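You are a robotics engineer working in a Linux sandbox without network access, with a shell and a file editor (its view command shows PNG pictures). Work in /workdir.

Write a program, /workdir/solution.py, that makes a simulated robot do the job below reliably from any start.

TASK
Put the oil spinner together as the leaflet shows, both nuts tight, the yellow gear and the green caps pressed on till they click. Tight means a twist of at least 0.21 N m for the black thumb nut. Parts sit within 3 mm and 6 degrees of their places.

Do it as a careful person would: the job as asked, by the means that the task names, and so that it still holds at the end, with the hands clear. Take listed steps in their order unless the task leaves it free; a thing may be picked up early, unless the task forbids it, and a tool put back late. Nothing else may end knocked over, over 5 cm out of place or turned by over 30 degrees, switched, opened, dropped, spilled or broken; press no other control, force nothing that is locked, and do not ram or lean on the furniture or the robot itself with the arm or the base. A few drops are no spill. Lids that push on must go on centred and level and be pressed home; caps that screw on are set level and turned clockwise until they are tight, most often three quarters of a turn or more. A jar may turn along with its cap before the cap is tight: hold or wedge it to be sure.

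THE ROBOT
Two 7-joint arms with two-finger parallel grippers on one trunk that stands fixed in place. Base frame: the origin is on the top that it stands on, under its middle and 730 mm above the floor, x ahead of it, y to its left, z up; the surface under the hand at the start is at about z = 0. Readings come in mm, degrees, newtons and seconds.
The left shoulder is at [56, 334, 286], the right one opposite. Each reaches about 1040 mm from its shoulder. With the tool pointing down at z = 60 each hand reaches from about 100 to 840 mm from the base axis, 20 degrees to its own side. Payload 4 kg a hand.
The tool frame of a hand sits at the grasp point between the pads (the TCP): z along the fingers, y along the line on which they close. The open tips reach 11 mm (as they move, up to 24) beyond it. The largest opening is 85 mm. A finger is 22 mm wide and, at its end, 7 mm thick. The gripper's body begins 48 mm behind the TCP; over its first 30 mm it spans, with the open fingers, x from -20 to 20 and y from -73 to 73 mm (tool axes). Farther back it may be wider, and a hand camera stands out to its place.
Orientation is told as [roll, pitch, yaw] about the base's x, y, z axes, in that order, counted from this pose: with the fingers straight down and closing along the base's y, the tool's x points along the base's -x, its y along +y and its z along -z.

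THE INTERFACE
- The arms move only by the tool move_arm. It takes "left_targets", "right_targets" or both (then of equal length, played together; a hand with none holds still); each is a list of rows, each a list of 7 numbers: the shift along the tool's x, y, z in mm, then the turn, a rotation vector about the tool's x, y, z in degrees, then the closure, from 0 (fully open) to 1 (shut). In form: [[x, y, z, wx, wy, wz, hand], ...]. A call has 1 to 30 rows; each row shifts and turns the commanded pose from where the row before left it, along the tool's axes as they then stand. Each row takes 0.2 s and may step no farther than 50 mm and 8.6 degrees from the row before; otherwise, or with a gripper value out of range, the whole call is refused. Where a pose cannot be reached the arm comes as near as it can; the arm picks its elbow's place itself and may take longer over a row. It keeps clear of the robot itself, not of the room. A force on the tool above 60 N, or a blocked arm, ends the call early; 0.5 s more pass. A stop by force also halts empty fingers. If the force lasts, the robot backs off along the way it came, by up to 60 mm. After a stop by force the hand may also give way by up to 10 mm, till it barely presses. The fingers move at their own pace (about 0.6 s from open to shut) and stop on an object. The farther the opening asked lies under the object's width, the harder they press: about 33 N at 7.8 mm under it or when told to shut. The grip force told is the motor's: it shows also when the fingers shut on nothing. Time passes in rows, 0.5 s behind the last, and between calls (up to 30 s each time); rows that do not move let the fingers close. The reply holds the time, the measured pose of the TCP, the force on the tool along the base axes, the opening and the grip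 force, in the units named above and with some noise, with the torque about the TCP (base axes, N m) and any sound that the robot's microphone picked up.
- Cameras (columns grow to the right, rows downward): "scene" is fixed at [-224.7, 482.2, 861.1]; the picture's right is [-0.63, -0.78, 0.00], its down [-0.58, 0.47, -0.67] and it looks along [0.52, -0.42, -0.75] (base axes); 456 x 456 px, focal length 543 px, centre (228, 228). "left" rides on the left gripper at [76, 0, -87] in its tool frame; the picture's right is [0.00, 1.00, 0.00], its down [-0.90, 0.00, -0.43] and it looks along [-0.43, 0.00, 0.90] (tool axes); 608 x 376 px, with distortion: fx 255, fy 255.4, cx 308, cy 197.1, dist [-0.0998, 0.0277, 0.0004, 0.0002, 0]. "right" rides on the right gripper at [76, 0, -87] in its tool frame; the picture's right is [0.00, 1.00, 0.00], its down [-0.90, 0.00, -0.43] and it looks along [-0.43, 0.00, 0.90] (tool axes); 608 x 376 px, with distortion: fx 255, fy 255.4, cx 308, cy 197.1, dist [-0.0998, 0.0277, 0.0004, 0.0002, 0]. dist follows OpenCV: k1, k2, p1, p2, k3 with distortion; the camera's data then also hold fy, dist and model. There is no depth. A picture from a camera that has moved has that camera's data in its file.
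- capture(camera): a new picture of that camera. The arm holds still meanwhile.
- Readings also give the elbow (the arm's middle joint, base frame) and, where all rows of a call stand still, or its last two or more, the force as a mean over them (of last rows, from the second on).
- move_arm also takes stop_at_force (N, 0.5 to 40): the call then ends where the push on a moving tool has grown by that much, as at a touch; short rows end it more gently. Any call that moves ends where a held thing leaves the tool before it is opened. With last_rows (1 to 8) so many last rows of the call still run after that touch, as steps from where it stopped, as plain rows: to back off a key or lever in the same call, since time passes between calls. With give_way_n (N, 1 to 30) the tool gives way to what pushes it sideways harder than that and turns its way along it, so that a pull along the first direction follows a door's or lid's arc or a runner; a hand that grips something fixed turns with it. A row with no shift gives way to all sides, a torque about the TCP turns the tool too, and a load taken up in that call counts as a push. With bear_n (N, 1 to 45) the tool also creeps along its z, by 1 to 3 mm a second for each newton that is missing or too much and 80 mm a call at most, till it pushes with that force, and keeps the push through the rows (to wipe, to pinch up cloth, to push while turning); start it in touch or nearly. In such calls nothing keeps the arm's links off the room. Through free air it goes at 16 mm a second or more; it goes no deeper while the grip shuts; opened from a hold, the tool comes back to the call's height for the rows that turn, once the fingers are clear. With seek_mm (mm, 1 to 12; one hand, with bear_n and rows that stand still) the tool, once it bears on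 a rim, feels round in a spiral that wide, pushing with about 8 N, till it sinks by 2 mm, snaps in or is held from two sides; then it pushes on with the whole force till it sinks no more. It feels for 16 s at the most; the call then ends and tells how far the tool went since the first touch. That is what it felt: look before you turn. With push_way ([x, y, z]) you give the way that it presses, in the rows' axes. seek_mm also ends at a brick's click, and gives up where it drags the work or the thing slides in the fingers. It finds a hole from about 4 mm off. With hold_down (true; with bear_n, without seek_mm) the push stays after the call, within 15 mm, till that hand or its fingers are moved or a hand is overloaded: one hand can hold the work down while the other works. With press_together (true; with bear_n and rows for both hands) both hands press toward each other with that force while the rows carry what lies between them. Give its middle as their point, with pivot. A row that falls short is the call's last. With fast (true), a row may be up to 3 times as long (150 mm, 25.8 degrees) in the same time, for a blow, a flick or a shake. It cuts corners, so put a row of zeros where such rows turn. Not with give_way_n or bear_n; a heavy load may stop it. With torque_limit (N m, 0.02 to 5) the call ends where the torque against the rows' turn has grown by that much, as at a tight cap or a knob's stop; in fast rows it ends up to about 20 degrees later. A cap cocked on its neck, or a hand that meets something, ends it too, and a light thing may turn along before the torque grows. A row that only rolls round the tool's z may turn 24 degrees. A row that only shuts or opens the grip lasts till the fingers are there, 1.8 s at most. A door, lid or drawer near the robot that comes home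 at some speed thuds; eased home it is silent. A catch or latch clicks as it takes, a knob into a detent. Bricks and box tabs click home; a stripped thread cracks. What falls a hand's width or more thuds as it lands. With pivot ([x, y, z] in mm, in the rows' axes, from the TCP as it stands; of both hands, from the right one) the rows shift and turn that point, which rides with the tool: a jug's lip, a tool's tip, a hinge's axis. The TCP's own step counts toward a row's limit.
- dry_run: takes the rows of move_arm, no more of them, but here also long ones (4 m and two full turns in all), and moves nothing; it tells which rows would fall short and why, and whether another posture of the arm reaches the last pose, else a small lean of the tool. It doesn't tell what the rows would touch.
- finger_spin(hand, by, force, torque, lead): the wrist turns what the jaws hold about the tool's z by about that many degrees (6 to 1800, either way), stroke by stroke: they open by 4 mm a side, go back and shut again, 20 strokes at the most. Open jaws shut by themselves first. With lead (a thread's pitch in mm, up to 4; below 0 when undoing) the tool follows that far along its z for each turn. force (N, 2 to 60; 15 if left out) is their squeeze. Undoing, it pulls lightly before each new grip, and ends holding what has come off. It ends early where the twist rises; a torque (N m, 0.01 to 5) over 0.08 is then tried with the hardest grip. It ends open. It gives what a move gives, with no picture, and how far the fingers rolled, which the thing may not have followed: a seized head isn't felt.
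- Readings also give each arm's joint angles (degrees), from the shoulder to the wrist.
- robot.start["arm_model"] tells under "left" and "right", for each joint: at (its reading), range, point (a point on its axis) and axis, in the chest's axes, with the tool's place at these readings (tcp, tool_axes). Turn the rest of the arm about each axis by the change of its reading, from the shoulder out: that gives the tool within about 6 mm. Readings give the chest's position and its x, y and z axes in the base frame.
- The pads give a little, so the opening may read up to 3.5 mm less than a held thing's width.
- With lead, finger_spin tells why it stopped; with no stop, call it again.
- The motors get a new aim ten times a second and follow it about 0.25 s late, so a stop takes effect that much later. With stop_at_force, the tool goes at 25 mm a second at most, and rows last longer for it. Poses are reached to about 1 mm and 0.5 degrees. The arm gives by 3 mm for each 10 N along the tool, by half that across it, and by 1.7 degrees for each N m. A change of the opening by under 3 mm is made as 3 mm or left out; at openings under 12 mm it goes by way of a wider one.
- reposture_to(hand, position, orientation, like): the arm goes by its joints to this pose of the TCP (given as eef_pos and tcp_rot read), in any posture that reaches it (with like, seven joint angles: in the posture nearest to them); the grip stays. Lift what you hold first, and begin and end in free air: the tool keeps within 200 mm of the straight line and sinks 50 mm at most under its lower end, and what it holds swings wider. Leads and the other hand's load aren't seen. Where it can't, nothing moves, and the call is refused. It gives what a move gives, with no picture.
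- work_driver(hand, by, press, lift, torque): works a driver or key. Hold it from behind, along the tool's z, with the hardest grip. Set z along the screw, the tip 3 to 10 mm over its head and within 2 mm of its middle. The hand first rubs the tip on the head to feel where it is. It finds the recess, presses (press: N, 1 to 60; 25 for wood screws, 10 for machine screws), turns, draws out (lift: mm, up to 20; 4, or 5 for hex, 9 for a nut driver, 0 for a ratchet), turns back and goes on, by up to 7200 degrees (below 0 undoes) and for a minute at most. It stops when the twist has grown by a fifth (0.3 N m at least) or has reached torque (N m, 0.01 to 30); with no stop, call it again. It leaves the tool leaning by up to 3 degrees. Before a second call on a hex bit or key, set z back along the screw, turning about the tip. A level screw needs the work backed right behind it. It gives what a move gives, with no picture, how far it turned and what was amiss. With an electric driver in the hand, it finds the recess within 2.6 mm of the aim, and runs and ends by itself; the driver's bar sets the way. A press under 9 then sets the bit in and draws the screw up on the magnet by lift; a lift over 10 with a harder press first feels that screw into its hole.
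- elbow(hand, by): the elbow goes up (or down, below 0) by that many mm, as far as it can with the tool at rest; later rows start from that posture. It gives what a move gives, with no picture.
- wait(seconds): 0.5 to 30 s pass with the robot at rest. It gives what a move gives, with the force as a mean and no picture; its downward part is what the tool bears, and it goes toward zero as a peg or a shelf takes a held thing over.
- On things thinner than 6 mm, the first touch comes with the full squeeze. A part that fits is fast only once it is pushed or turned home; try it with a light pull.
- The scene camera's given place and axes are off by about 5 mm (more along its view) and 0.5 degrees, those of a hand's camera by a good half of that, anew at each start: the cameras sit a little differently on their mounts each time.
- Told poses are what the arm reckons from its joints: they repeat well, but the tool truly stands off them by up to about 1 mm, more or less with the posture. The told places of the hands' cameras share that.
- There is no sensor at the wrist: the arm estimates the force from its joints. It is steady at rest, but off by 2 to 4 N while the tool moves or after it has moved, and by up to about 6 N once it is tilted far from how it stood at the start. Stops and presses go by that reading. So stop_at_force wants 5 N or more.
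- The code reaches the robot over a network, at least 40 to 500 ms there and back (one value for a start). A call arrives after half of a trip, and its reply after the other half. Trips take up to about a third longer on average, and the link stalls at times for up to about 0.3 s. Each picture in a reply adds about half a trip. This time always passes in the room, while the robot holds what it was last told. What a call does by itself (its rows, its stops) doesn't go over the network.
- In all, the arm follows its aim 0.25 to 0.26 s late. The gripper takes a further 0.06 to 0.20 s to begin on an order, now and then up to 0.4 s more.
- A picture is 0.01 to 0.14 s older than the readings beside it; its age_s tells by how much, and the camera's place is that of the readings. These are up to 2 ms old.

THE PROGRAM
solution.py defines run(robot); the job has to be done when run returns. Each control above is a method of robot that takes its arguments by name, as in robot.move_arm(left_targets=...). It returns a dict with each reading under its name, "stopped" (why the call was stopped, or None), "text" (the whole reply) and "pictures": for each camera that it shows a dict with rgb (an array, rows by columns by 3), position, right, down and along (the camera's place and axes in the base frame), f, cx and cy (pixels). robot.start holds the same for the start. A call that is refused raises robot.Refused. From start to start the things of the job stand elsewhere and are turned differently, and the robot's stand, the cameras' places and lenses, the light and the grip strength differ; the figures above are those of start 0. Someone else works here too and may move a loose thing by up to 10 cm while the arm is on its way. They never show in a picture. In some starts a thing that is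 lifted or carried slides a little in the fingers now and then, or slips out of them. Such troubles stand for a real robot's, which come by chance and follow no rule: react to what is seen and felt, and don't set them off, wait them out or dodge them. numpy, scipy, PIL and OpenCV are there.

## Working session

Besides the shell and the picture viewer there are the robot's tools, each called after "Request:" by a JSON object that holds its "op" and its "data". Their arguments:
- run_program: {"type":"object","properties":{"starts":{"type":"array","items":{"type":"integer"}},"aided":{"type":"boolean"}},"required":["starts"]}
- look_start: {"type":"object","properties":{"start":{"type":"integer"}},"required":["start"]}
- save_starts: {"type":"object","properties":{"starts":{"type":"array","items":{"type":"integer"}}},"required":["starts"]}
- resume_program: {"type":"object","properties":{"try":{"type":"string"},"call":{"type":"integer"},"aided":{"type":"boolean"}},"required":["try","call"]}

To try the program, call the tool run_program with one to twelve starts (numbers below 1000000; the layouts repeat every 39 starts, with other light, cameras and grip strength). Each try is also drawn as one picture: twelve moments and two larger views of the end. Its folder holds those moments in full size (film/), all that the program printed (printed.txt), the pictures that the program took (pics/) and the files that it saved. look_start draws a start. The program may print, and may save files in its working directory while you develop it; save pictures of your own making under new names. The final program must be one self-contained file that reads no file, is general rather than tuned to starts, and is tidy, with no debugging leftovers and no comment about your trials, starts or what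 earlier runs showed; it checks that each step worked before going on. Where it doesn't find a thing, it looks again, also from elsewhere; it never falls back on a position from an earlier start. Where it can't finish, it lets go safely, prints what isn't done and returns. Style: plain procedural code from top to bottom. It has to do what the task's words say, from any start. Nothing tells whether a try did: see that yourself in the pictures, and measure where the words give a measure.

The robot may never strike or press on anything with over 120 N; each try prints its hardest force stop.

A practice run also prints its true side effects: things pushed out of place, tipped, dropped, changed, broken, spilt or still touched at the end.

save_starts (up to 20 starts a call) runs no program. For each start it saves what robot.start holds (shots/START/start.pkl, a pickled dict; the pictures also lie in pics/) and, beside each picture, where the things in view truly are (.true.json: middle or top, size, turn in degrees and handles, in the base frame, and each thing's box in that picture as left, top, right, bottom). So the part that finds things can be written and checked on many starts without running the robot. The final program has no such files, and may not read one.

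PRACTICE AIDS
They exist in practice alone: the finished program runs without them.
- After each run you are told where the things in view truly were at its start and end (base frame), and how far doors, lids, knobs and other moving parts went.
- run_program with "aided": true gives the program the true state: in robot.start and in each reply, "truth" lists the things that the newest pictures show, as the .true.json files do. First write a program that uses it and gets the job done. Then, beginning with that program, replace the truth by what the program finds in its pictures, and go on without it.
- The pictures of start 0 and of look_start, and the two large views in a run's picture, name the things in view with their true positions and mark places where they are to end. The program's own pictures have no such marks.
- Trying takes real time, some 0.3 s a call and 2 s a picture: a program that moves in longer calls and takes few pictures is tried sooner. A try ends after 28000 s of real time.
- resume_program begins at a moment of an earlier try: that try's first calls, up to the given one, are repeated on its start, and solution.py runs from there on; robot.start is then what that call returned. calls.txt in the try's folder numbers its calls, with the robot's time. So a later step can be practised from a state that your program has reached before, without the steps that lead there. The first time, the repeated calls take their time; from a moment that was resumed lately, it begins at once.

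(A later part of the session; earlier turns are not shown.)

View /workdir/v/a.png

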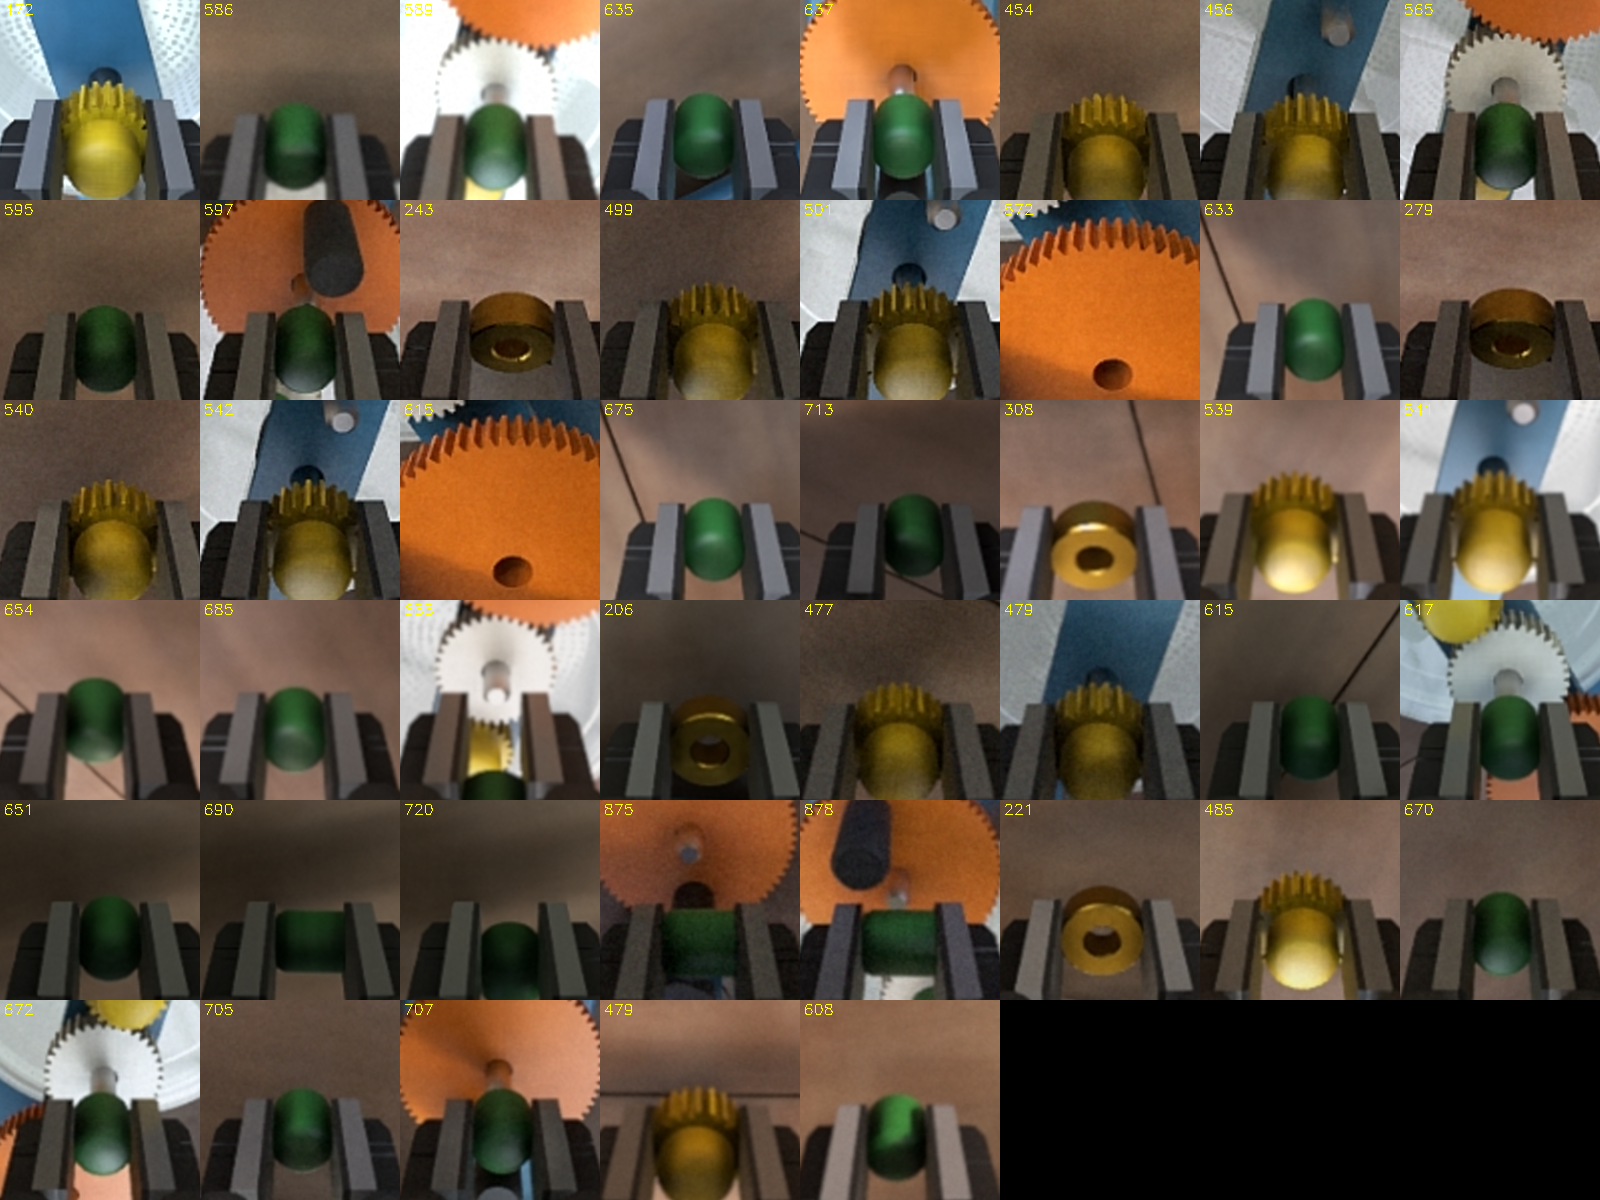

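```bash
cd /workdir; ls; wc -l src/*; cat mk.sh; cat src/p0*
```

```text
__pycache__
ana.py
cam.py
col.py
d_common.py
dbg.py
det.py
dist.py
ed.py
mk.sh
mont.py
off.py
pics
rep.py
runs
shots
sim.py
simall.sh
solution.py
src
src_old1
src_old2
start0
t1.py
t2.py
t3.py
t4.py
t5.py
t6.py
t7.py
tab.py
tab2.py
tab3.py
truth.py
tune.py
v
vw.py
x1.py
x2.py
x3.py
x4.py
x_lib.py
  146 src/p0_head.py
  419 src/p1_arm.py
  247 src/p2_see.py
  284 src/p3_find.py
  157 src/p4_plan.py
  401 src/p5_hand.py
  118 src/p6_run.py
 1772 total
#!/bin/sh
cd /workdir && cat src/p*.py d_common.py $1 > solution.py && python3 -m py_compile solution.py
"""Puts the oil spinner together as its leaflet shows.

Lengths are in mm, angles in degrees, forces in N. A pose is a 4 x 4 matrix in the base frame.
A part's own frame has its origin in the middle of its underside.
"""
from functools import lru_cache
from itertools import islice, product

import cv2
import numpy as np
from scipy.linalg import block_diag
from scipy.spatial.transform import Rotation

HANDS = ("left", "right")
UP = np.array([0.0, 0.0, 1.0])
TOOL_DOWN = np.diag([-1.0, 1.0, -1.0])

state = {}    # the robot, its last reading, and what is known of its arms and cameras
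things = []   # the parts found so far: kind, pose, and the step that has put them on


class Trouble(Exception):
    """A step did not work as planned."""


# ---------------------------------------------------------------- the parts' shapes

def cylinder(r, z0, z1, x=0.0, bore=0.0, bevel=0.0, edges="top foot side"):
    return dict(r=r, z0=z0, z1=z1, x=x, bore=bore, bevel=bevel, edges=edges.split())


def block(length, width, z0, z1, bevel=0.0):
    return dict(half=(length / 2, width / 2), z0=z0, z1=z1, x=0.0, bevel=bevel, edges=["top"])


def hole(r, z, x=0.0):
    return dict(r=r, z0=z, z1=z, x=x, bore=0.0, bevel=0.0, edges=["hole" if z else "mouth"])


POST_X, SPINDLE_X, WHITE_X, CRANK_X, HANDLE_X = 121.0, -29.0, 1.0, 51.0, 22.5

SHAPES = {
    "base": [block(277.5, 109.6, 0, 14, bevel=3.0),
             cylinder(9.9, 14, 122, -POST_X, edges="side"), cylinder(9.9, 14, 122, POST_X, edges="side"),
             cylinder(3.9, 122, 154, -POST_X, edges="side"), cylinder(3.9, 122, 154, POST_X, edges="side"),
             cylinder(10, 14, 40, SPINDLE_X, edges="side"), cylinder(3.9, 40, 68, SPINDLE_X, edges="side")],
    "pad": [cylinder(27.9, 0, 10, edges="top"), hole(10.8, 10)],
    "tub": [cylinder(70.5, 0, 74, bore=68.2, bevel=1.0, edges="top bore"), cylinder(68, 0, 3, edges="")],
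    "bush": [cylinder(10.7, 0, 10, edges="top side"), hole(4.6, 10), hole(4.6, 0)],
    "basket": [cylinder(55.5, 0, 46, bore=53, bevel=1.0, edges="top"), cylinder(54, 0, 3, edges=""),
               cylinder(8, 3, 40, edges=""), cylinder(4, 40, 100, edges="")],
    "lid": [cylinder(72, 0, 9.5, edges="top"), cylinder(15.8, 5, 26, edges="top side")],
    "bridge": [block(274, 32, 0, 12), hole(4.6, 12, -POST_X), hole(4.6, 12, POST_X), hole(4.6, 12, SPINDLE_X),
               cylinder(3.9, 12, 38, WHITE_X, edges="side"), cylinder(3.9, 12, 38, CRANK_X, edges="side")],
    "nut": [cylinder(13.8, 6, 16, edges="top"), cylinder(8, 0, 6, edges=""), hole(4.0, 16), hole(4.0, 0)],
    "yellow": [cylinder(12.4, 0, 11.5, edges="top"), cylinder(9, 11.5, 23, bevel=3.7, edges="top side"), hole(4, 0)],
    "white": [cylinder(18.8, 0, 12, edges="top"), hole(4.2, 12)],
    "crank": [cylinder(32.4, 0, 12, edges="top"), hole(4.1, 12), cylinder(6.8, 12, 46, HANDLE_X, bevel=2.8)],
    "cap": [cylinder(8, 0, 18, bevel=4.0), hole(4.2, 0)],
}
COUNT = {kind: 2 if kind in ("nut", "cap") else 1 for kind in SHAPES}
RESTS = dict(cap=(90, 180), yellow=(90, 110, 180), nut=(45, 90, 180), bush=(90,), white=(90,), crank=(90, 148),
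             basket=(90, 136), lid=(180,))    # the leans at which a fallen part can come to rest
TURNED = ("base", "bridge", "crank")    # parts that are not round
NAMES = dict(base="base", pad="red pad", tub="steel tub", bush="brass bush", basket="sieve basket", lid="lid",
             bridge="gear bridge", nut="thumb nut", yellow="yellow gear", white="white gear", crank="crank wheel",
             cap="green cap")

# The leaflet's steps: the part, what carries it and where along that, the height of its underside
# when it is home, and the height of the peg that it goes over.
STEPS = [dict(zip(("kind", "on", "x", "seat", "top"), row)) for row in (
    ("pad", "base", SPINDLE_X, 14, 68), ("tub", "base", SPINDLE_X, 24, 68), ("bush", "base", SPINDLE_X, 40, 68),
    ("basket", "base", SPINDLE_X, 50, 68), ("lid", "base", SPINDLE_X, 92, 150), ("bridge", "base", 0.0, 122, 154),
    ("nut", "base", -POST_X, 134, 154), ("nut", "base", POST_X, 134, 154), ("yellow", "bridge", SPINDLE_X, 135, 150),
    ("white", "bridge", WHITE_X, 134, 160), ("crank", "bridge", CRANK_X, 134, 160),
    ("cap", "bridge", WHITE_X, 147, 160), ("cap", "bridge", CRANK_X, 147, 160))]
NUT_PITCH, NUT_TWIST = 1.5, 0.38
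PRESSED, PRESS = ("yellow", "cap"), 33.0


def the(kind):
    return next(thing for thing in things if thing["kind"] == kind)


def carrier(step):
    """The part whose peg a step uses; the base stands in for the bridge until that is on."""
    return the(step["on"]) if the(step["on"])["step"] else the("base")


def seat_pose(step):
    pose = carrier(step)["pose"]
    return level_pose(*carry(pose, [step["x"], 0, 0])[:2], step["seat"], yaw_of(pose))


# ---------------------------------------------------------------- poses

def make_pose(position, rotation=np.eye(3)):
    pose = np.eye(4)
    pose[:3, :3], pose[:3, 3] = rotation, position
    return pose


def turn(axis, angle):
    return Rotation.from_euler(axis, angle, degrees=True).as_matrix()


def level_pose(x, y, z=0.0, yaw=0.0):
    return make_pose([x, y, z], turn("z", yaw))


def tool_axes(yaw, tilt=0.0):
    """The tool pointing down, turned by yaw, then leant by tilt about the line on which it closes."""
    return turn("z", yaw) @ TOOL_DOWN @ turn("y", tilt)


def yaw_of(pose):
    return float(np.degrees(np.arctan2(-pose[0, 1], pose[1, 1])))


def lean_of(pose):
    return float(np.degrees(np.arccos(np.clip(pose[2, 2], -1, 1))))


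def fallen(pose):
    return lean_of(pose) > 8


def wrap(angle):
    return (angle + 180.0) % 360.0 - 180.0


def shifted(pose, x=0.0, y=0.0, z=0.0):
    return level_pose(x, y, z) @ pose


def carry(pose, points):
    return np.asarray(points) @ pose[:3, :3].T + pose[:3, 3]


def unit(vectors):
    return vectors / (np.linalg.norm(vectors, axis=-1, keepdims=True) + 1e-12)


def apart(a, b):
    """The distance between two poses, seen from above."""
    return float(np.linalg.norm(a[:2, 3] - b[:2, 3]))
```

```bash
cd /workdir; cat src/p1* src/p2*
```

```text
# ---------------------------------------------------------------- the arms and what is in their way

CELL, MAP_LOW, MAP_SIZE = 2.0, np.array([-300.0, -900.0]), (620, 1150)
WALL = 900.0
MAST = [((0, 0, 0), (0, 0, 95), 62), ((-95, 0, 115), (40, 0, 115), 40),
        ((-11, 2, 126), (-54, 212, 610), 22), ((-54, 212, 610), (-54, 212, 790), 50)]
PARKED = [0.0, 0.0, 0.0, 30.0, 0.0, 62.0]


def read_arms():
    """Takes the shoulders, link lengths and joint senses from the robot's own model."""
    start = state["robot"].start
    for hand in HANDS:
        model = start["arm_model"][hand]
        point = np.array(model["point"] + [model["tcp"]]) + start["chest position"]
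        state[hand] = dict(
            shoulder=np.array([point[0, 0], point[0, 1], point[1, 2]]),
            links=[np.linalg.norm(point[b] - point[a]) for a, b in ((1, 3), (3, 5), (5, 7))],
            sense=np.sign(model["axis"][0][2]), opening=85.0, parked=False, mount=np.zeros(6), calibrated=False)


def other(hand):
    return HANDS[1 - HANDS.index(hand)]


def tool(hand):
    reading = state["reading"]
    return make_pose(reading[hand + "_eef_pos"], turn("xyz", reading[hand + "_tcp_rot"]) @ TOOL_DOWN)


def opening(hand):
    return state["reading"][hand + "_opening"]


def wrist_roll(hand):
    """The tool's yaw from the arm's swing as the last joint tells it: 180 in the middle of its range."""
    return 180 + state[hand]["sense"] * state["reading"][hand + "_joint angles"][6]


def finger_reach(width):
    """How far the finger tips reach beyond the TCP at an opening."""
    return 57.15 * np.cos(np.arcsin(width / 114.3 - 0.084)) - 32.0


def hand_blocks(width):
    """The hand as boxes (low corner, high corner) in the tool frame."""
    half, tip = width / 2, finger_reach(width)
    boxes = [((-20, -42, -100), (20, 42, -46)), ((-40, -40, -200), (40, 40, -96)), ((-56, -20, -120), (-38, 20, -80)),
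             ((40, -15, -120), (96, 15, -79)), ((36, -47, -170), (78, 47, -133))]
    for x, y0, y1, z0, z1 in ((11, half, half + 7.5, tip - 6, tip), (11, half, half + 14, tip - 40, tip - 6),
                              (19, half, half + 33, tip - 60, tip - 39),
                              (19, half, min(half + 46, 75), tip - 76, tip - 60),
                              (19, half, max(half + 33, 65), tip - 100, tip - 76)):
        boxes += [((-x, y0, z0), (x, y1, z1)), ((-x, -y1, z0), (x, -y0, z1))]
    return np.array(boxes, float)


def box_points(low, high, step=7.0):
    axes = [np.linspace(a, b, int(np.ceil((b - a) / step)) + 1) for a, b in zip(low, high)]
    points = np.stack(np.meshgrid(*axes), -1).reshape(-1, 3)
    return points[((points == low) | (points == high)).any(1)]


@lru_cache(None)
def hand_points(width):
    return np.vstack([box_points(low, high, 7.0 if high[2] > -90 else 12.0) for low, high in hand_blocks(width)])


@lru_cache(None)
def part_points(kind):
    """Points on a part's underside and top."""
    points = []
    for solid in SHAPES[kind]:
        x, y = solid.get("half") or (solid["r"], solid["r"])
        grid = box_points((-x, -y, 0), (x, y, 0), 6.0)
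        if "r" in solid:
            grid *= np.minimum(1, solid["r"] / (np.linalg.norm(grid, axis=1, keepdims=True) + 1e-9))
        points += [grid + [solid["x"], 0, solid["z0"]], grid + [solid["x"], 0, solid["z1"]]]
    return np.vstack(points)


def middle_of(kind, pose):
    return carry(pose, part_points(kind).mean(0))


def rest_pose(kind, place, yaw, lean):
    """A part that rests on a place, leant about its own y axis."""
    axes = turn("z", yaw) @ turn("y", lean)
    points = part_points(kind) @ axes.T
    return make_pose(place - np.append(points[:, :2].mean(0), points[:, 2].min()), axes)


def cells(points):
    index = np.round((np.asarray(points)[..., :2] - MAP_LOW) / CELL).astype(int)
    return np.clip(index[..., 0], 0, MAP_SIZE[0] - 1), np.clip(index[..., 1], 0, MAP_SIZE[1] - 1)


def disc(radius):
    n = int(round(radius / CELL))
    return cv2.getStructuringElement(cv2.MORPH_ELLIPSE, (2 * n + 1, 2 * n + 1))


def draw_part(heights, kind, pose):
    """Raises a height map to a part's solids."""
    around = np.radians(np.arange(0, 360, 10))
    ring = np.stack([np.cos(around), np.sin(around), 0 * around], 1)
    for solid in SHAPES[kind]:
        if "half" in solid:
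            outline = np.array([[1, 1, 0], [1, -1, 0], [-1, -1, 0], [-1, 1, 0]]) * [*solid["half"], 0]
        else:
            outline = ring * solid["r"]
        points = carry(pose, np.vstack([outline + [solid["x"], 0, z] for z in (solid["z0"], solid["z1"])]))
        corners = cv2.convexHull(np.stack(cells(points)[::-1], 1).astype(np.int32))
        mask = np.zeros(MAP_SIZE, np.uint8)
        if solid.get("bore") and pose[2, 2] > 0.99:
            cv2.polylines(mask, [corners], True, 1, 2)
        else:
            cv2.fillConvexPoly(mask, corners, 1)
        np.maximum(heights, points[:, 2].max(), out=heights, where=mask > 0)


def height_map(without=None, planned=0):
    """How high things stand over each cell of the table, with so many steps taken as done."""
    heights = state["clutter"].copy()
    for thing in things:
        if thing is not without:
            draw_part(heights, thing["kind"], thing["pose"])
    for step in STEPS[:planned]:
        draw_part(heights, step["kind"], seat_pose(step))
    return heights


def postures(hand, poses):
    """Joint angles, elbows and wrists for tool poses, with the elbow straight above the arm's line."""
    arm = state[hand]
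    upper, fore, last = arm["links"]
    wrist = poses[:, :3, 3] - last * poses[:, :3, 2]
    offset = wrist - arm["shoulder"]
    span = np.linalg.norm(offset, axis=1)
    swing = np.arctan2(offset[:, 1], offset[:, 0])
    bend = np.pi - np.arccos(np.clip((upper ** 2 + fore ** 2 - span ** 2) / (2 * upper * fore), -1, 1))
    lean = np.arccos(offset[:, 2] / span) - np.arccos(
        np.clip((upper ** 2 + span ** 2 - fore ** 2) / (2 * upper * span), -1, 1))
    forearm = Rotation.from_euler("ZY", np.stack([swing, lean + bend], 1)).as_matrix()
    rest = forearm.transpose(0, 2, 1) @ poses[:, :3, :3] @ np.diag([-1.0, -1.0, 1.0])
    twist = np.arctan(rest[:, 1, 2] / (rest[:, 0, 2] + 1e-9)) * (np.hypot(rest[:, 0, 2], rest[:, 1, 2]) > 0.03)
    rest = Rotation.from_euler("Z", -twist[:, None]).as_matrix() @ rest
    nod, roll = np.arctan2(rest[:, 0, 2], rest[:, 2, 2]), np.arctan2(rest[:, 1, 0], rest[:, 1, 1])
    sense = arm["sense"]
    joints = np.degrees(np.stack([sense * swing, lean, 0 * lean, bend, -sense * twist, nod, -sense * roll], 1))
    elbow = arm["shoulder"] + upper * np.stack(
        [np.sin(lean) * np.cos(swing), np.sin(lean) * np.sin(swing), np.cos(lean)], 1)
    return joints, elbow, wrist


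def gap_to_line(points, a, b):
    a, b = np.asarray(a, float), np.asarray(b, float)
    along = np.clip((points - a) @ (b - a) / ((b - a) @ (b - a)), 0, 1)
    return np.linalg.norm(points - a - along[..., None] * (b - a), axis=-1)


def reachable(hand, poses, points, slack=0.0):
    """Which tool poses the arm can take, with its links and the given tool points clear of the robot."""
    poses = np.asarray(poses)
    joints, elbow, wrist = postures(hand, poses)
    low = np.array([-150, -14, -1, 12, -50, -110, -162]) - slack * np.array([5, 6, 0, 3, 45, 4, 20])
    high = np.array([150, 110, 1, 142.5, 50, 110, 162]) + slack * np.array([5, 5, 0, 1.5, 45, 4, 20])
    good = ((joints >= low) & (joints <= high)).all(1)
    shoulder, far = state[hand]["shoulder"], state[other(hand)]["shoulder"]
    share = np.linspace(0, 1, 9)[:, None, None]
    links = np.concatenate([shoulder + share * (elbow - shoulder), elbow + share * (wrist - elbow),
                            wrist + 0.45 * share * (poses[:, :3, 3] - wrist)])
    held = points[::5] @ poses[:, :3, :3].transpose(0, 2, 1) + poses[:, None, :3, 3]
    margin = 14 - 6 * slack
    for a, b, radius in MAST + [(far * [1, 1, 0], far + 440 * UP, 52)]:
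        good &= gap_to_line(links, a, b).min(0) > radius + 46 + margin
        good &= gap_to_line(held, a, b).min(1) > radius + margin
    return good & (gap_to_line(held, shoulder * [1, 1, 0], shoulder).min(1) > 50 + margin)


def headroom(poses, points, heights):
    """For each pose, the least height of the tool points over a height map."""
    placed = points @ poses[:, :3, :3].transpose(0, 2, 1) + poses[:, None, :3, 3]
    return (placed[..., 2] - heights[cells(placed)]).min(1)


def margins(heights):
    """A height map widened by several margins, each with the price of coming that near; the narrowest is last."""
    return [(cv2.dilate(heights, disc(margin)), price) for margin, price in ((22, 1), (12, 2), (6, 5), (2, np.inf))]


def crowding(poses, points, room):
    """A cost for each pose: 0 with room all round, rising as things come near the points, infinite in touch."""
    cost, near = np.zeros(len(poses)), np.arange(len(poses))
    for heights, price in room:
        near = near[headroom(poses[near], points, heights) < 0.2]
        cost[near] += price
    return cost


def round_shoulder(hand, pose):
    """A tool pose as the wrist's radius, swing and rise from the shoulder, and the tool's yaw from the swing and tilt."""
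    offset = pose[:3, 3] - state[hand]["links"][2] * pose[:3, 2] - state[hand]["shoulder"]
    swing = np.degrees(np.arctan2(offset[1], offset[0]))
    tilt = np.degrees(np.arctan2(pose[2, 0], -pose[2, 2]))
    return np.array([np.hypot(*offset[:2]), swing, offset[2], (yaw_of(pose) - swing) % 360, tilt])


def plan_route(hand, start, goal, points, heights, rolled=180.0):
    """Tool poses from start to goal: up, round the shoulder just over what stands there, and down."""
    arm = state[hand]
    upper, fore, last = arm["links"]
    a, b = round_shoulder(hand, start), round_shoulder(hand, goal)
    a[3] = rolled + wrap(a[3] - rolled)
    length = np.hypot(b[0] - a[0], np.radians(b[1] - a[1]) * max(a[0], b[0]))
    count = int(max(length / 12, abs(b[3] - a[3] + b[1] - a[1]) / 4, abs(b[4] - a[4]) / 2, 2)) + 2
    share = np.linspace(0, 1, count)
    radius, swing, rise, yaw, tilt = (a + share[:, None] * (b - a)).T
    if state["held"]:
        rise[1:-1] = rise.min()
    poses = np.array([make_pose([0, 0, 0], tool_axes(y + s, t)) for y, s, t in zip(yaw, swing, tilt)])
    outward = np.stack([np.cos(np.radians(swing)), np.sin(np.radians(swing)), 0 * swing], 1)
    ramp = 14 * np.maximum(0, abs(np.arange(count)[:, None] - np.arange(count)) - 2)
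    wide = np.maximum(heights, cv2.dilate(heights * (heights < WALL), disc(14)))
    best = None
    for bulge in (0, -90, 90, -200, 200, -330):
        up, lack = rise, np.zeros(count)
        for _ in range(5):
            up = np.minimum((up + lack - ramp).max(1), 420)
            far = np.sqrt((upper + fore - 5) ** 2 - up ** 2)
            out = np.clip(radius + bulge * np.minimum(1, 4 * np.minimum(share, 1 - share)), 150 + 0.27 * up, far)
            up = np.maximum(up, np.sqrt(np.maximum(256 ** 2 - out ** 2, 0)))
            poses[:, :3, 3] = arm["shoulder"] + last * poses[:, :3, 2] + out[:, None] * outward + up[:, None] * UP
            lack = np.maximum(0, 16 - headroom(poses, points, wide))
            if lack.max() < 3:
                break
        cost = up.mean() + 0.15 * abs(bulge)
        if lack.max() < 3 and (best is None or cost < best[0]) and reachable(hand, poses, points, 1.0).all():
            best = cost, list(poses.copy())
        if best and best[0] < rise.mean() + 25:
            break
    if best is None:
        return None
    first, final = (shifted(end, z=max(0, near[2, 3] - end[2, 3]) * (1.0 if apart(end, near) < 3 else 0.5))
                    for end, near in ((start, best[1][0]), (goal, best[1][-1])))
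    return [first] + best[1] + [final, goal]


def ready_pose(hand, yaw, tilt=0.0):
    """High over the table in front of the shoulder, a little toward the robot's middle."""
    x, y, _ = state[hand]["shoulder"]
    return make_pose([x + 310, 0.85 * y, 320], tool_axes(yaw - np.sign(y) * 9, tilt))


def ready_for(hand, pose):
    """The ready pose with the wrist rolled and bent about as it is at another pose."""
    yaw, tilt = round_shoulder(hand, pose)[3:]
    return ready_pose(hand, np.clip(yaw, 40, 320), np.clip(tilt, -15, 15))


def gets_to(hand, pose, points, heights):
    return plan_route(hand, ready_for(hand, pose), pose, points, heights) is not None


def command(name, **arguments):
    """Calls the robot and keeps its reading."""
    try:
        reply = getattr(state["robot"], name)(**arguments)
    except state["robot"].Refused as refusal:
        raise Trouble(f"{name} was refused: {refusal}")
    if "left_eef_pos" in reply:
        state["reading"] = reply
    state["heard"] += "".join(line for line in reply["text"].splitlines() if line.startswith("heard"))
    return reply


def send_rows(hand, rows, **options):
    closure = float(np.clip(1 - state[hand]["opening"] / 85.0, 0, 1))
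    for first in range(0, len(rows), 30):
        targets = [[*map(float, row), closure] for row in rows[first:first + 30]]
        reply = command("move_arm", **{hand + "_targets": targets}, **options)
        if reply["stopped"] or "out of reach" in reply["text"]:
            break
    return reply


def rows_through(start, poses, step):
    """Rows that lead through the poses; short stretches that run on straight are joined."""
    def between(a, b):
        relative = np.linalg.inv(a) @ b
        return relative[:3, 3], Rotation.from_matrix(relative[:3, :3]).as_rotvec(degrees=True)

    rows, here, index = [], start, 0
    while index < len(poses):
        while index + 1 < len(poses):
            shift, spin = between(here, poses[index + 1])
            bend = gap_to_line(poses[index][:3, 3], here[:3, 3] + 1e-6, poses[index + 1][:3, 3])
            if np.linalg.norm(shift) > step or np.linalg.norm(spin) > 8.4 or bend > 1.5:
                break
            index += 1
        shift, spin = between(here, poses[index])
        parts = int(np.ceil(max(np.linalg.norm(shift) / step, np.linalg.norm(spin) / 8.4, 1)))
        for part in range(parts):
            rows.append([*Rotation.from_rotvec(-spin * part / parts, degrees=True).apply(shift / parts), *spin / parts])
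        here, index = poses[index], index + 1
    return rows


def raise_elbow(hand):
    """The arm swings its elbow out as the tool turns; this brings it back over the arm's line."""
    _, elbow, _ = postures(hand, tool(hand)[None])
    if np.linalg.norm(elbow[0] - state["reading"][hand + "_elbow"]) > 45:
        command("elbow", hand=hand, by=150)


def arrived(hand, pose):
    error = np.linalg.inv(tool(hand)) @ pose
    return np.linalg.norm(error[:3, 3]) < 5 and np.trace(error[:3, :3]) > 2.997


def follow(hand, poses, step=40.0):
    """Moves through free air, and checks that the tool has arrived."""
    while poses:
        turned = np.cumsum([abs(wrap(yaw_of(b) - yaw_of(a))) for a, b in zip([tool(hand)] + poses, poses)])
        count = max(1, int((turned < 90).sum()))
< truncated lines 328-393 >
...     points = np.vstack([points, carry(state["held"]["in_hand"], part_points(state["held"]["kind"]))])
    return points


def unwind(hand):
    """Where the upper arm has stood upright, the joints at its ends are wound up against each other: sets them straight."""
    if abs(state["reading"][hand + "_joint angles"][2]) > 45:
        heights = height_map(state["held"])
        near = cv2.dilate(heights * (heights < WALL), disc(30))
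        rise(hand, max(1, 50 - headroom(tool(hand)[None], load_points(hand), near)[0]), 25.0)
        reposture(hand, tool(hand), postures(hand, tool(hand)[None])[0][0])


def travel(hand, goal):
    """Takes the hand, with what it holds, to a pose over all that stands between; if need be by its ready place."""
    if state[hand]["parked"]:
        wake(hand, round_shoulder(hand, goal)[3])
    unwind(hand)
    points, heights, start, rolled = load_points(hand), height_map(state["held"]), tool(hand), wrist_roll(hand)
    legs = [plan_route(hand, start, goal, points, heights, rolled)]
    if not all(legs):
        stops = [start, ready_pose(hand, np.clip(rolled, 40, 320), round_shoulder(hand, start)[4] / 2),
                 ready_for(hand, goal), goal]
        legs = [plan_route(hand, a, b, points, heights, rolled if a is start else 180) for a, b in zip(stops, stops[1:])]
    if not all(legs):
        raise Trouble(f"the {hand} hand has no way to {np.round(goal[:3, 3])}")
    follow(hand, sum(legs, []), 30.0 if state["held"] else 45.0)


# ---------------------------------------------------------------- pictures, and fitting a part's edges to them

FIXED, FREE = 1e-3, 30.0
ON_LEVEL = np.array([FREE, FREE, FIXED, FIXED, FIXED, FREE])    # how far x, y, z and the three turns may change
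MOUNT_SPREAD = np.array([2.5, 2.5, 3.0, 0.4, 0.4, 0.4])


def make_view(camera, picture):
    """A picture with its camera's data; a hand's camera is placed by the hand's reading."""
    image = picture["rgb"].astype(np.float32)
    view = dict(camera=camera, image=cv2.GaussianBlur(image, (0, 0), 0.6), rgb=image,
                told=make_pose(picture["position"], Rotation.from_matrix(
                    np.array([picture["right"], picture["down"], picture["along"]]).T).as_matrix()),
                focal=np.array([picture["f"], picture.get("fy", picture["f"])]),
                centre=np.array([picture["cx"], picture["cy"]]), dist=picture.get("dist", np.zeros(5)))
    if camera in HANDS:
        view.update(tool=tool(camera), opening=opening(camera))
    return view


def look(camera):
    return make_view(camera, command("capture", camera=camera)["pictures"][camera])


def nudge(change):
    return make_pose(change[:3], Rotation.from_rotvec(change[3:], degrees=True).as_matrix())


def eye_pose(view):
    return view["told"] @ nudge(state[view["camera"]]["mount"]) if view["camera"] in HANDS else view["told"]


def project(view, points):
    """Pixels of points in the base frame; those behind or far beside the camera land outside the picture."""
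    eye = eye_pose(view)
    local = (points - eye[:3, 3]) @ eye[:3, :3]
    x, y = np.moveaxis(np.clip(local[..., :2] / np.maximum(local[..., 2:], 1.0), -2.2, 2.2), -1, 0)
    k1, k2, p1, p2, k3 = view["dist"]
    r2 = x * x + y * y
    scale = 1 + r2 * (k1 + r2 * (k2 + r2 * k3))
    bent = np.stack([x * scale + 2 * p1 * x * y + p2 * (r2 + 2 * x * x),
                     y * scale + p1 * (r2 + 2 * y * y) + 2 * p2 * x * y], -1)
    return bent * view["focal"] + view["centre"]


def in_picture(view, pixels, border=2.0):
    size = np.array(view["image"].shape[1::-1])
    return ((pixels >= border) & (pixels <= size - 1 - border)).all(-1)


def sample(image, pixels):
    flat = pixels.reshape(-1, pixels.shape[-2], 2).astype(np.float32)
    values = cv2.remap(image, flat[..., 0], flat[..., 1], cv2.INTER_LINEAR, borderMode=cv2.BORDER_REPLICATE)
    return values.reshape(pixels.shape[:-1] + image.shape[2:])


def crosses_box(points, eye, low, high):
    """Whether the lines of sight from the points to the eye pass through a box."""
    ray = eye - points
    ray = np.where(abs(ray) < 1e-9, 1e-9, ray)
    a, b = (low - points) / ray, (high - points) / ray
    return np.maximum(np.minimum(a, b).max(-1), 0) < np.minimum(np.maximum(a, b).min(-1), 1)


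def hidden_by(solids, pose, points, eye, grow):
    """Which points some solids, grown by so much, hide from the eye."""
    inverse = np.linalg.inv(pose)
    points, eye = carry(inverse, points), carry(inverse, eye)
    hidden = np.zeros(len(points), bool)
    for solid in solids:
        extra = grow - (0.45 * solid["bevel"] if grow < 0 else 0)
        z0, z1 = solid["z0"] - extra, solid["z1"] + extra
        if "half" in solid:
            x, y = np.array(solid["half"]) + extra
            hidden |= crosses_box(points, eye, np.array([-x, -y, z0]), np.array([x, y, z1]))
        elif solid["z1"] > solid["z0"]:
            start, ray = points - [solid["x"], 0, 0], eye - points
            rise = np.where(abs(ray[:, 2]) < 1e-9, 1e-9, ray[:, 2])
            a, b = np.sort(np.clip([(z0 - start[:, 2]) / rise, (z1 - start[:, 2]) / rise], 0, 1), axis=0)
            nearest = np.clip(-(start * ray)[:, :2].sum(1) / ((ray[:, :2] ** 2).sum(1) + 1e-9), a, b)
            radii = [np.linalg.norm((start + t[:, None] * ray)[:, :2], axis=1) for t in (nearest, a, b)]
            hidden |= (b > a) & (radii[0] < solid["r"] + extra) & (np.maximum(*radii[1:]) > solid["bore"] - extra)
    return hidden


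def hidden_by_hand(view, points):
    if "tool" not in view:
        return np.zeros(len(points), bool)
    inverse = np.linalg.inv(view["tool"])
    boxes = hand_blocks(view["opening"])
    boxes = boxes[boxes[:, 1, 0] < 30]
    return crosses_box(carry(inverse, points)[:, None], carry(inverse, eye_pose(view)[:3, 3]),
                       boxes[:, 0] - 1.5, boxes[:, 1] + 1.5).any(1)


def robot_feet():
    return [0 * UP] + [state[hand]["shoulder"] * [1, 1, 0] for hand in HANDS]


def hidden_by_robot(view, points):
    hidden = hidden_by_hand(view, points)
    for foot, height in zip(robot_feet(), (150, 330, 330)):
        hidden |= hidden_by([cylinder(50, 0, height)], make_pose(foot), points, eye_pose(view)[:3, 3], 0)
    return hidden


def edge_points(kind, eye, every):
    """Points on a part's clearest edges, or on every one, as seen from the eye in its own frame; their directions."""
    edges = []    # points, the normals of the two faces that meet there, the bevel between them
    for solid in SHAPES[kind]:
        z0, z1, bevel = solid["z0"], solid["z1"], solid["bevel"]
        if "half" in solid:
            for axis, sign in ((0, 1), (0, -1), (1, 1), (1, -1)):
                out, along = sign * np.eye(3)[axis], np.eye(3)[1 - axis]
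                span = solid["half"][1 - axis] - bevel - 2
                line = out * solid["half"][axis] + np.linspace(-span, span, int(8 + span / 4))[:, None] * along
                edges += [(line + z1 * UP, out, UP, bevel), (line + z0 * UP, out, -UP, 0.0)][:1 + (bevel > 0)]
            continue
        centre = np.array([solid["x"], 0, 0])
        around = np.linspace(0, 2 * np.pi, int(16 + 1.2 * solid["r"]), endpoint=False)
        out = np.stack([np.cos(around), np.sin(around), 0 * around], 1)
        rims = dict(top=(solid["r"], z1, out, UP, bevel), foot=(solid["r"], z0, out, -UP, 0.0),
                    hole=(solid["r"], z1, -out, UP, 0.0), mouth=(solid["r"], z0, -out, -UP, 0.0),
                    bore=(solid["bore"], z1, -out, UP, 0.0))
        for name in sorted({*solid["edges"], *(["top", "foot", "side"] if every and z1 > z0 + 3 else [])}):
            if name in rims:
                radius, z, *faces = rims[name]
                edges.append((centre + radius * out + z * UP, *faces))
            elif np.hypot(*(eye - centre)[:2]) > 1.5 * solid["r"]:
                bearing = np.arctan2(*(eye - centre)[1::-1])
                spread = np.arccos(solid["r"] / np.hypot(*(eye - centre)[:2]))
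                levels = np.linspace(z0 + 2, z1 - bevel - 2, int(3 + (z1 - z0) / 8))[:, None] * UP
                for angle in (bearing - spread, bearing + spread):
                    normal = np.array([np.cos(angle), np.sin(angle), 0])
                    edges.append((centre + solid["r"] * normal + levels, normal, np.cross(UP, normal), -1.0))
    points, first, second = (np.vstack([np.broadcast_to(edge[i], edge[0].shape) for edge in edges]) for i in range(3))
    bevel = np.concatenate([np.full(len(edge[0]), edge[3]) for edge in edges])
    sight, tangents = unit(eye - points), np.cross(first, second)
    facing = np.stack([(first * sight).sum(1), (second * sight).sum(1)]) > 0
    across = unit(np.cross(tangents, sight))
    across *= np.sign((across * (first + second)).sum(1, keepdims=True))
    points = points + np.maximum(bevel, 0)[:, None] * (across - first - second)
    seen = (bevel < 0) | (facing[0] != facing[1]) | (facing.all(0) & (bevel < 0.5))
    return points[seen], tangents[seen]


def scan_edges(view, thing, reach):
    """The picture's contrast across each visible edge point of a part, within reach pixels of it."""
    pose, eye = thing["pose"], eye_pose(view)[:3, 3]
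    points, tangents = edge_points(thing["kind"], carry(np.linalg.inv(pose), eye), "trial" in thing or fallen(pose))
    points, tangents = carry(pose, points), tangents @ pose[:3, :3].T
    pixels = project(view, points)
    seen = in_picture(view, pixels, 5) & ~hidden_by(SHAPES[thing["kind"]], pose, points, eye, -0.3)
    seen &= ~hidden_by_hand(view, points)
    for near in things:
        if near is not thing and not near["lost"] and seen.any():
            seen &= ~hidden_by(SHAPES[near["kind"]], near["pose"], points + 0.5 * UP, eye, 0.3)
    points, tangents, pixels = points[seen], tangents[seen], pixels[seen]
    if len(points) < 4:
        return None
    slopes = np.stack([project(view, points + 0.1 * axis) - pixels for axis in np.eye(3)], -1) / 0.1
    along = unit((slopes @ tangents[..., None])[..., 0])
    across = along[:, ::-1] * [1, -1]
    offsets = np.arange(-reach - 0.5, reach + 0.6, 0.5)
    lines = pixels[:, None] + offsets[:, None] * across[:, None]
    colours = np.mean([sample(view["image"], lines + side * along[:, None]) for side in (-1.5, 0, 1.5)], 0)
    contrast = np.linalg.norm(colours[:, 2:] - colours[:, :-2], axis=-1)
    relative = contrast / (np.linalg.norm(colours[:, 1:-1], axis=-1) + 40)
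    pull = (across[:, None] @ slopes)[:, 0]
    per_degree = np.radians(1.0)
    lens = eye_pose(view)[:3, :3]
    return dict(offsets=offsets[1:-1], contrast=contrast, strength=relative / (relative + 0.05), pixels=pixels,
                by_part=np.hstack([pull, per_degree * np.cross(points - pose[:3, 3], pull)]),
                by_mount=-np.hstack([pull @ lens, per_degree * np.cross(points - eye, pull) @ lens]))


def move_thing(thing, change):
    pose = thing["pose"]
    thing["pose"] = make_pose(pose[:3, 3] + change[:3], nudge(change)[:3, :3] @ pose[:3, :3])


def search_fit(views, thing, within, axes=np.eye(3)[:2]):
    """Shifts a part along two axes, and turns it if it is long, to where its edges meet most contrast."""
    scans = [scan for scan in (scan_edges(view, thing, int(2.4 * within) + 2) for view in views) if scan]
    if not scans:
        return
    steps = np.linspace(-within, within, 2 * int(min(within * 1.5, 16)) + 1)
    turns = np.linspace(-within, within, 11) / 4 if thing["kind"] in ("base", "bridge") else [0.0]
    a, b, spin = (grid.reshape(-1, 1) for grid in np.meshgrid(steps, steps, turns))
    changes = np.hstack([a * axes[0] + b * axes[1], 0 * spin, 0 * spin, spin]).astype(np.float32)
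    score = 0
    for scan in scans:
        some = slice(None, None, 1 + len(scan["pixels"]) // 120)
        strength = scan["strength"][some]
        index = np.round((changes @ scan["by_part"][some].T.astype(np.float32) - scan["offsets"][0]) * 2).astype(int)
        score = score + strength[np.arange(len(strength)), np.clip(index, 0, strength.shape[1] - 1)].sum(1)
    move_thing(thing, changes[np.argmax(score * (1 - 0.05 * np.hypot(a, b)[:, 0] / within))].astype(float))


def nearest_edges(scan, width):
    """For each edge point: how many pixels away the likeliest edge lies, and how clear it is."""
    contrast, offsets = scan["contrast"], scan["offsets"]
    peaks = (contrast[:, 1:-1] >= contrast[:, :-2]) & (contrast[:, 1:-1] > contrast[:, 2:])
    merit = peaks * scan["strength"][:, 1:-1] * np.exp(-0.5 * (offsets[1:-1] / width) ** 2)
    index, rows = merit.argmax(1) + 1, np.arange(len(contrast))
    left, middle, right = (contrast[rows, index + k] for k in (-1, 0, 1))
    fine = np.clip(0.5 * (right - left) / np.maximum(2 * middle - left - right, 1e-6), -1, 1)
    return offsets[index] + 0.5 * fine, scan["strength"][rows, index] * peaks.any(1)


def refine_fit(views, group, spread=ON_LEVEL, axes=np.eye(3), hand=None, widths=(2.5, 1.5, 1.0, 1.0)):
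    """Least squares of the parts' poses, and of the hand's camera mount if a hand is named.

    The spread tells how far a part may shift along and turn about the axes. Each part gets its support:
    about 0.6 where clear edges lie all along its outline, 0.2 on bare table; its evidence also grows with their length.
    """
    total = np.zeros(6 * len(group) + 6)
    both = np.kron(np.eye(2), axes)
    prior = block_diag(*[both / np.square(spread) @ both.T] * len(group),
                       np.diag((MOUNT_SPREAD if hand else np.full(6, FIXED)) ** -2.0))
    for width in widths:
        rows, misses, weights = [np.zeros((0, len(total)))], [np.zeros(0)], [np.zeros(0)]
        for number, thing in enumerate(group):
            supports = [np.zeros(0)]
            for view in views:
                scan = scan_edges(view, thing, int(2 * width) + 1)
                if scan:
                    miss, clear = nearest_edges(scan, width)
                    row = np.zeros((len(miss), len(total)))
                    row[:, 6 * number:6 * number + 6], row[:, -6:] = scan["by_part"], scan["by_mount"]
                    rows.append(row), misses.append(miss), weights.append(clear ** 2)
                    supports.append(clear * np.exp(-0.5 * (miss / 1.2) ** 2))
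            supports = np.concatenate(supports)
            thing.update(support=supports.sum() / max(len(supports), 12), evidence=(supports - 0.43).sum())
        rows, misses, weights = np.vstack(rows), np.concatenate(misses), np.concatenate(weights)
        total[-6:] = state[hand]["mount"] if hand else 0
        change = np.zeros(len(total))
        for _ in range(4):
            robust = weights / (1 + ((misses - rows @ change) / (0.5 * width)) ** 2)
            change = np.linalg.solve(rows.T * robust @ rows + prior, rows.T @ (robust * misses) - prior @ total)
        total += change
        for number, thing in enumerate(group):
            move_thing(thing, change[6 * number:6 * number + 6])
        if hand:
            state[hand]["mount"] = total[-6:].copy()
```

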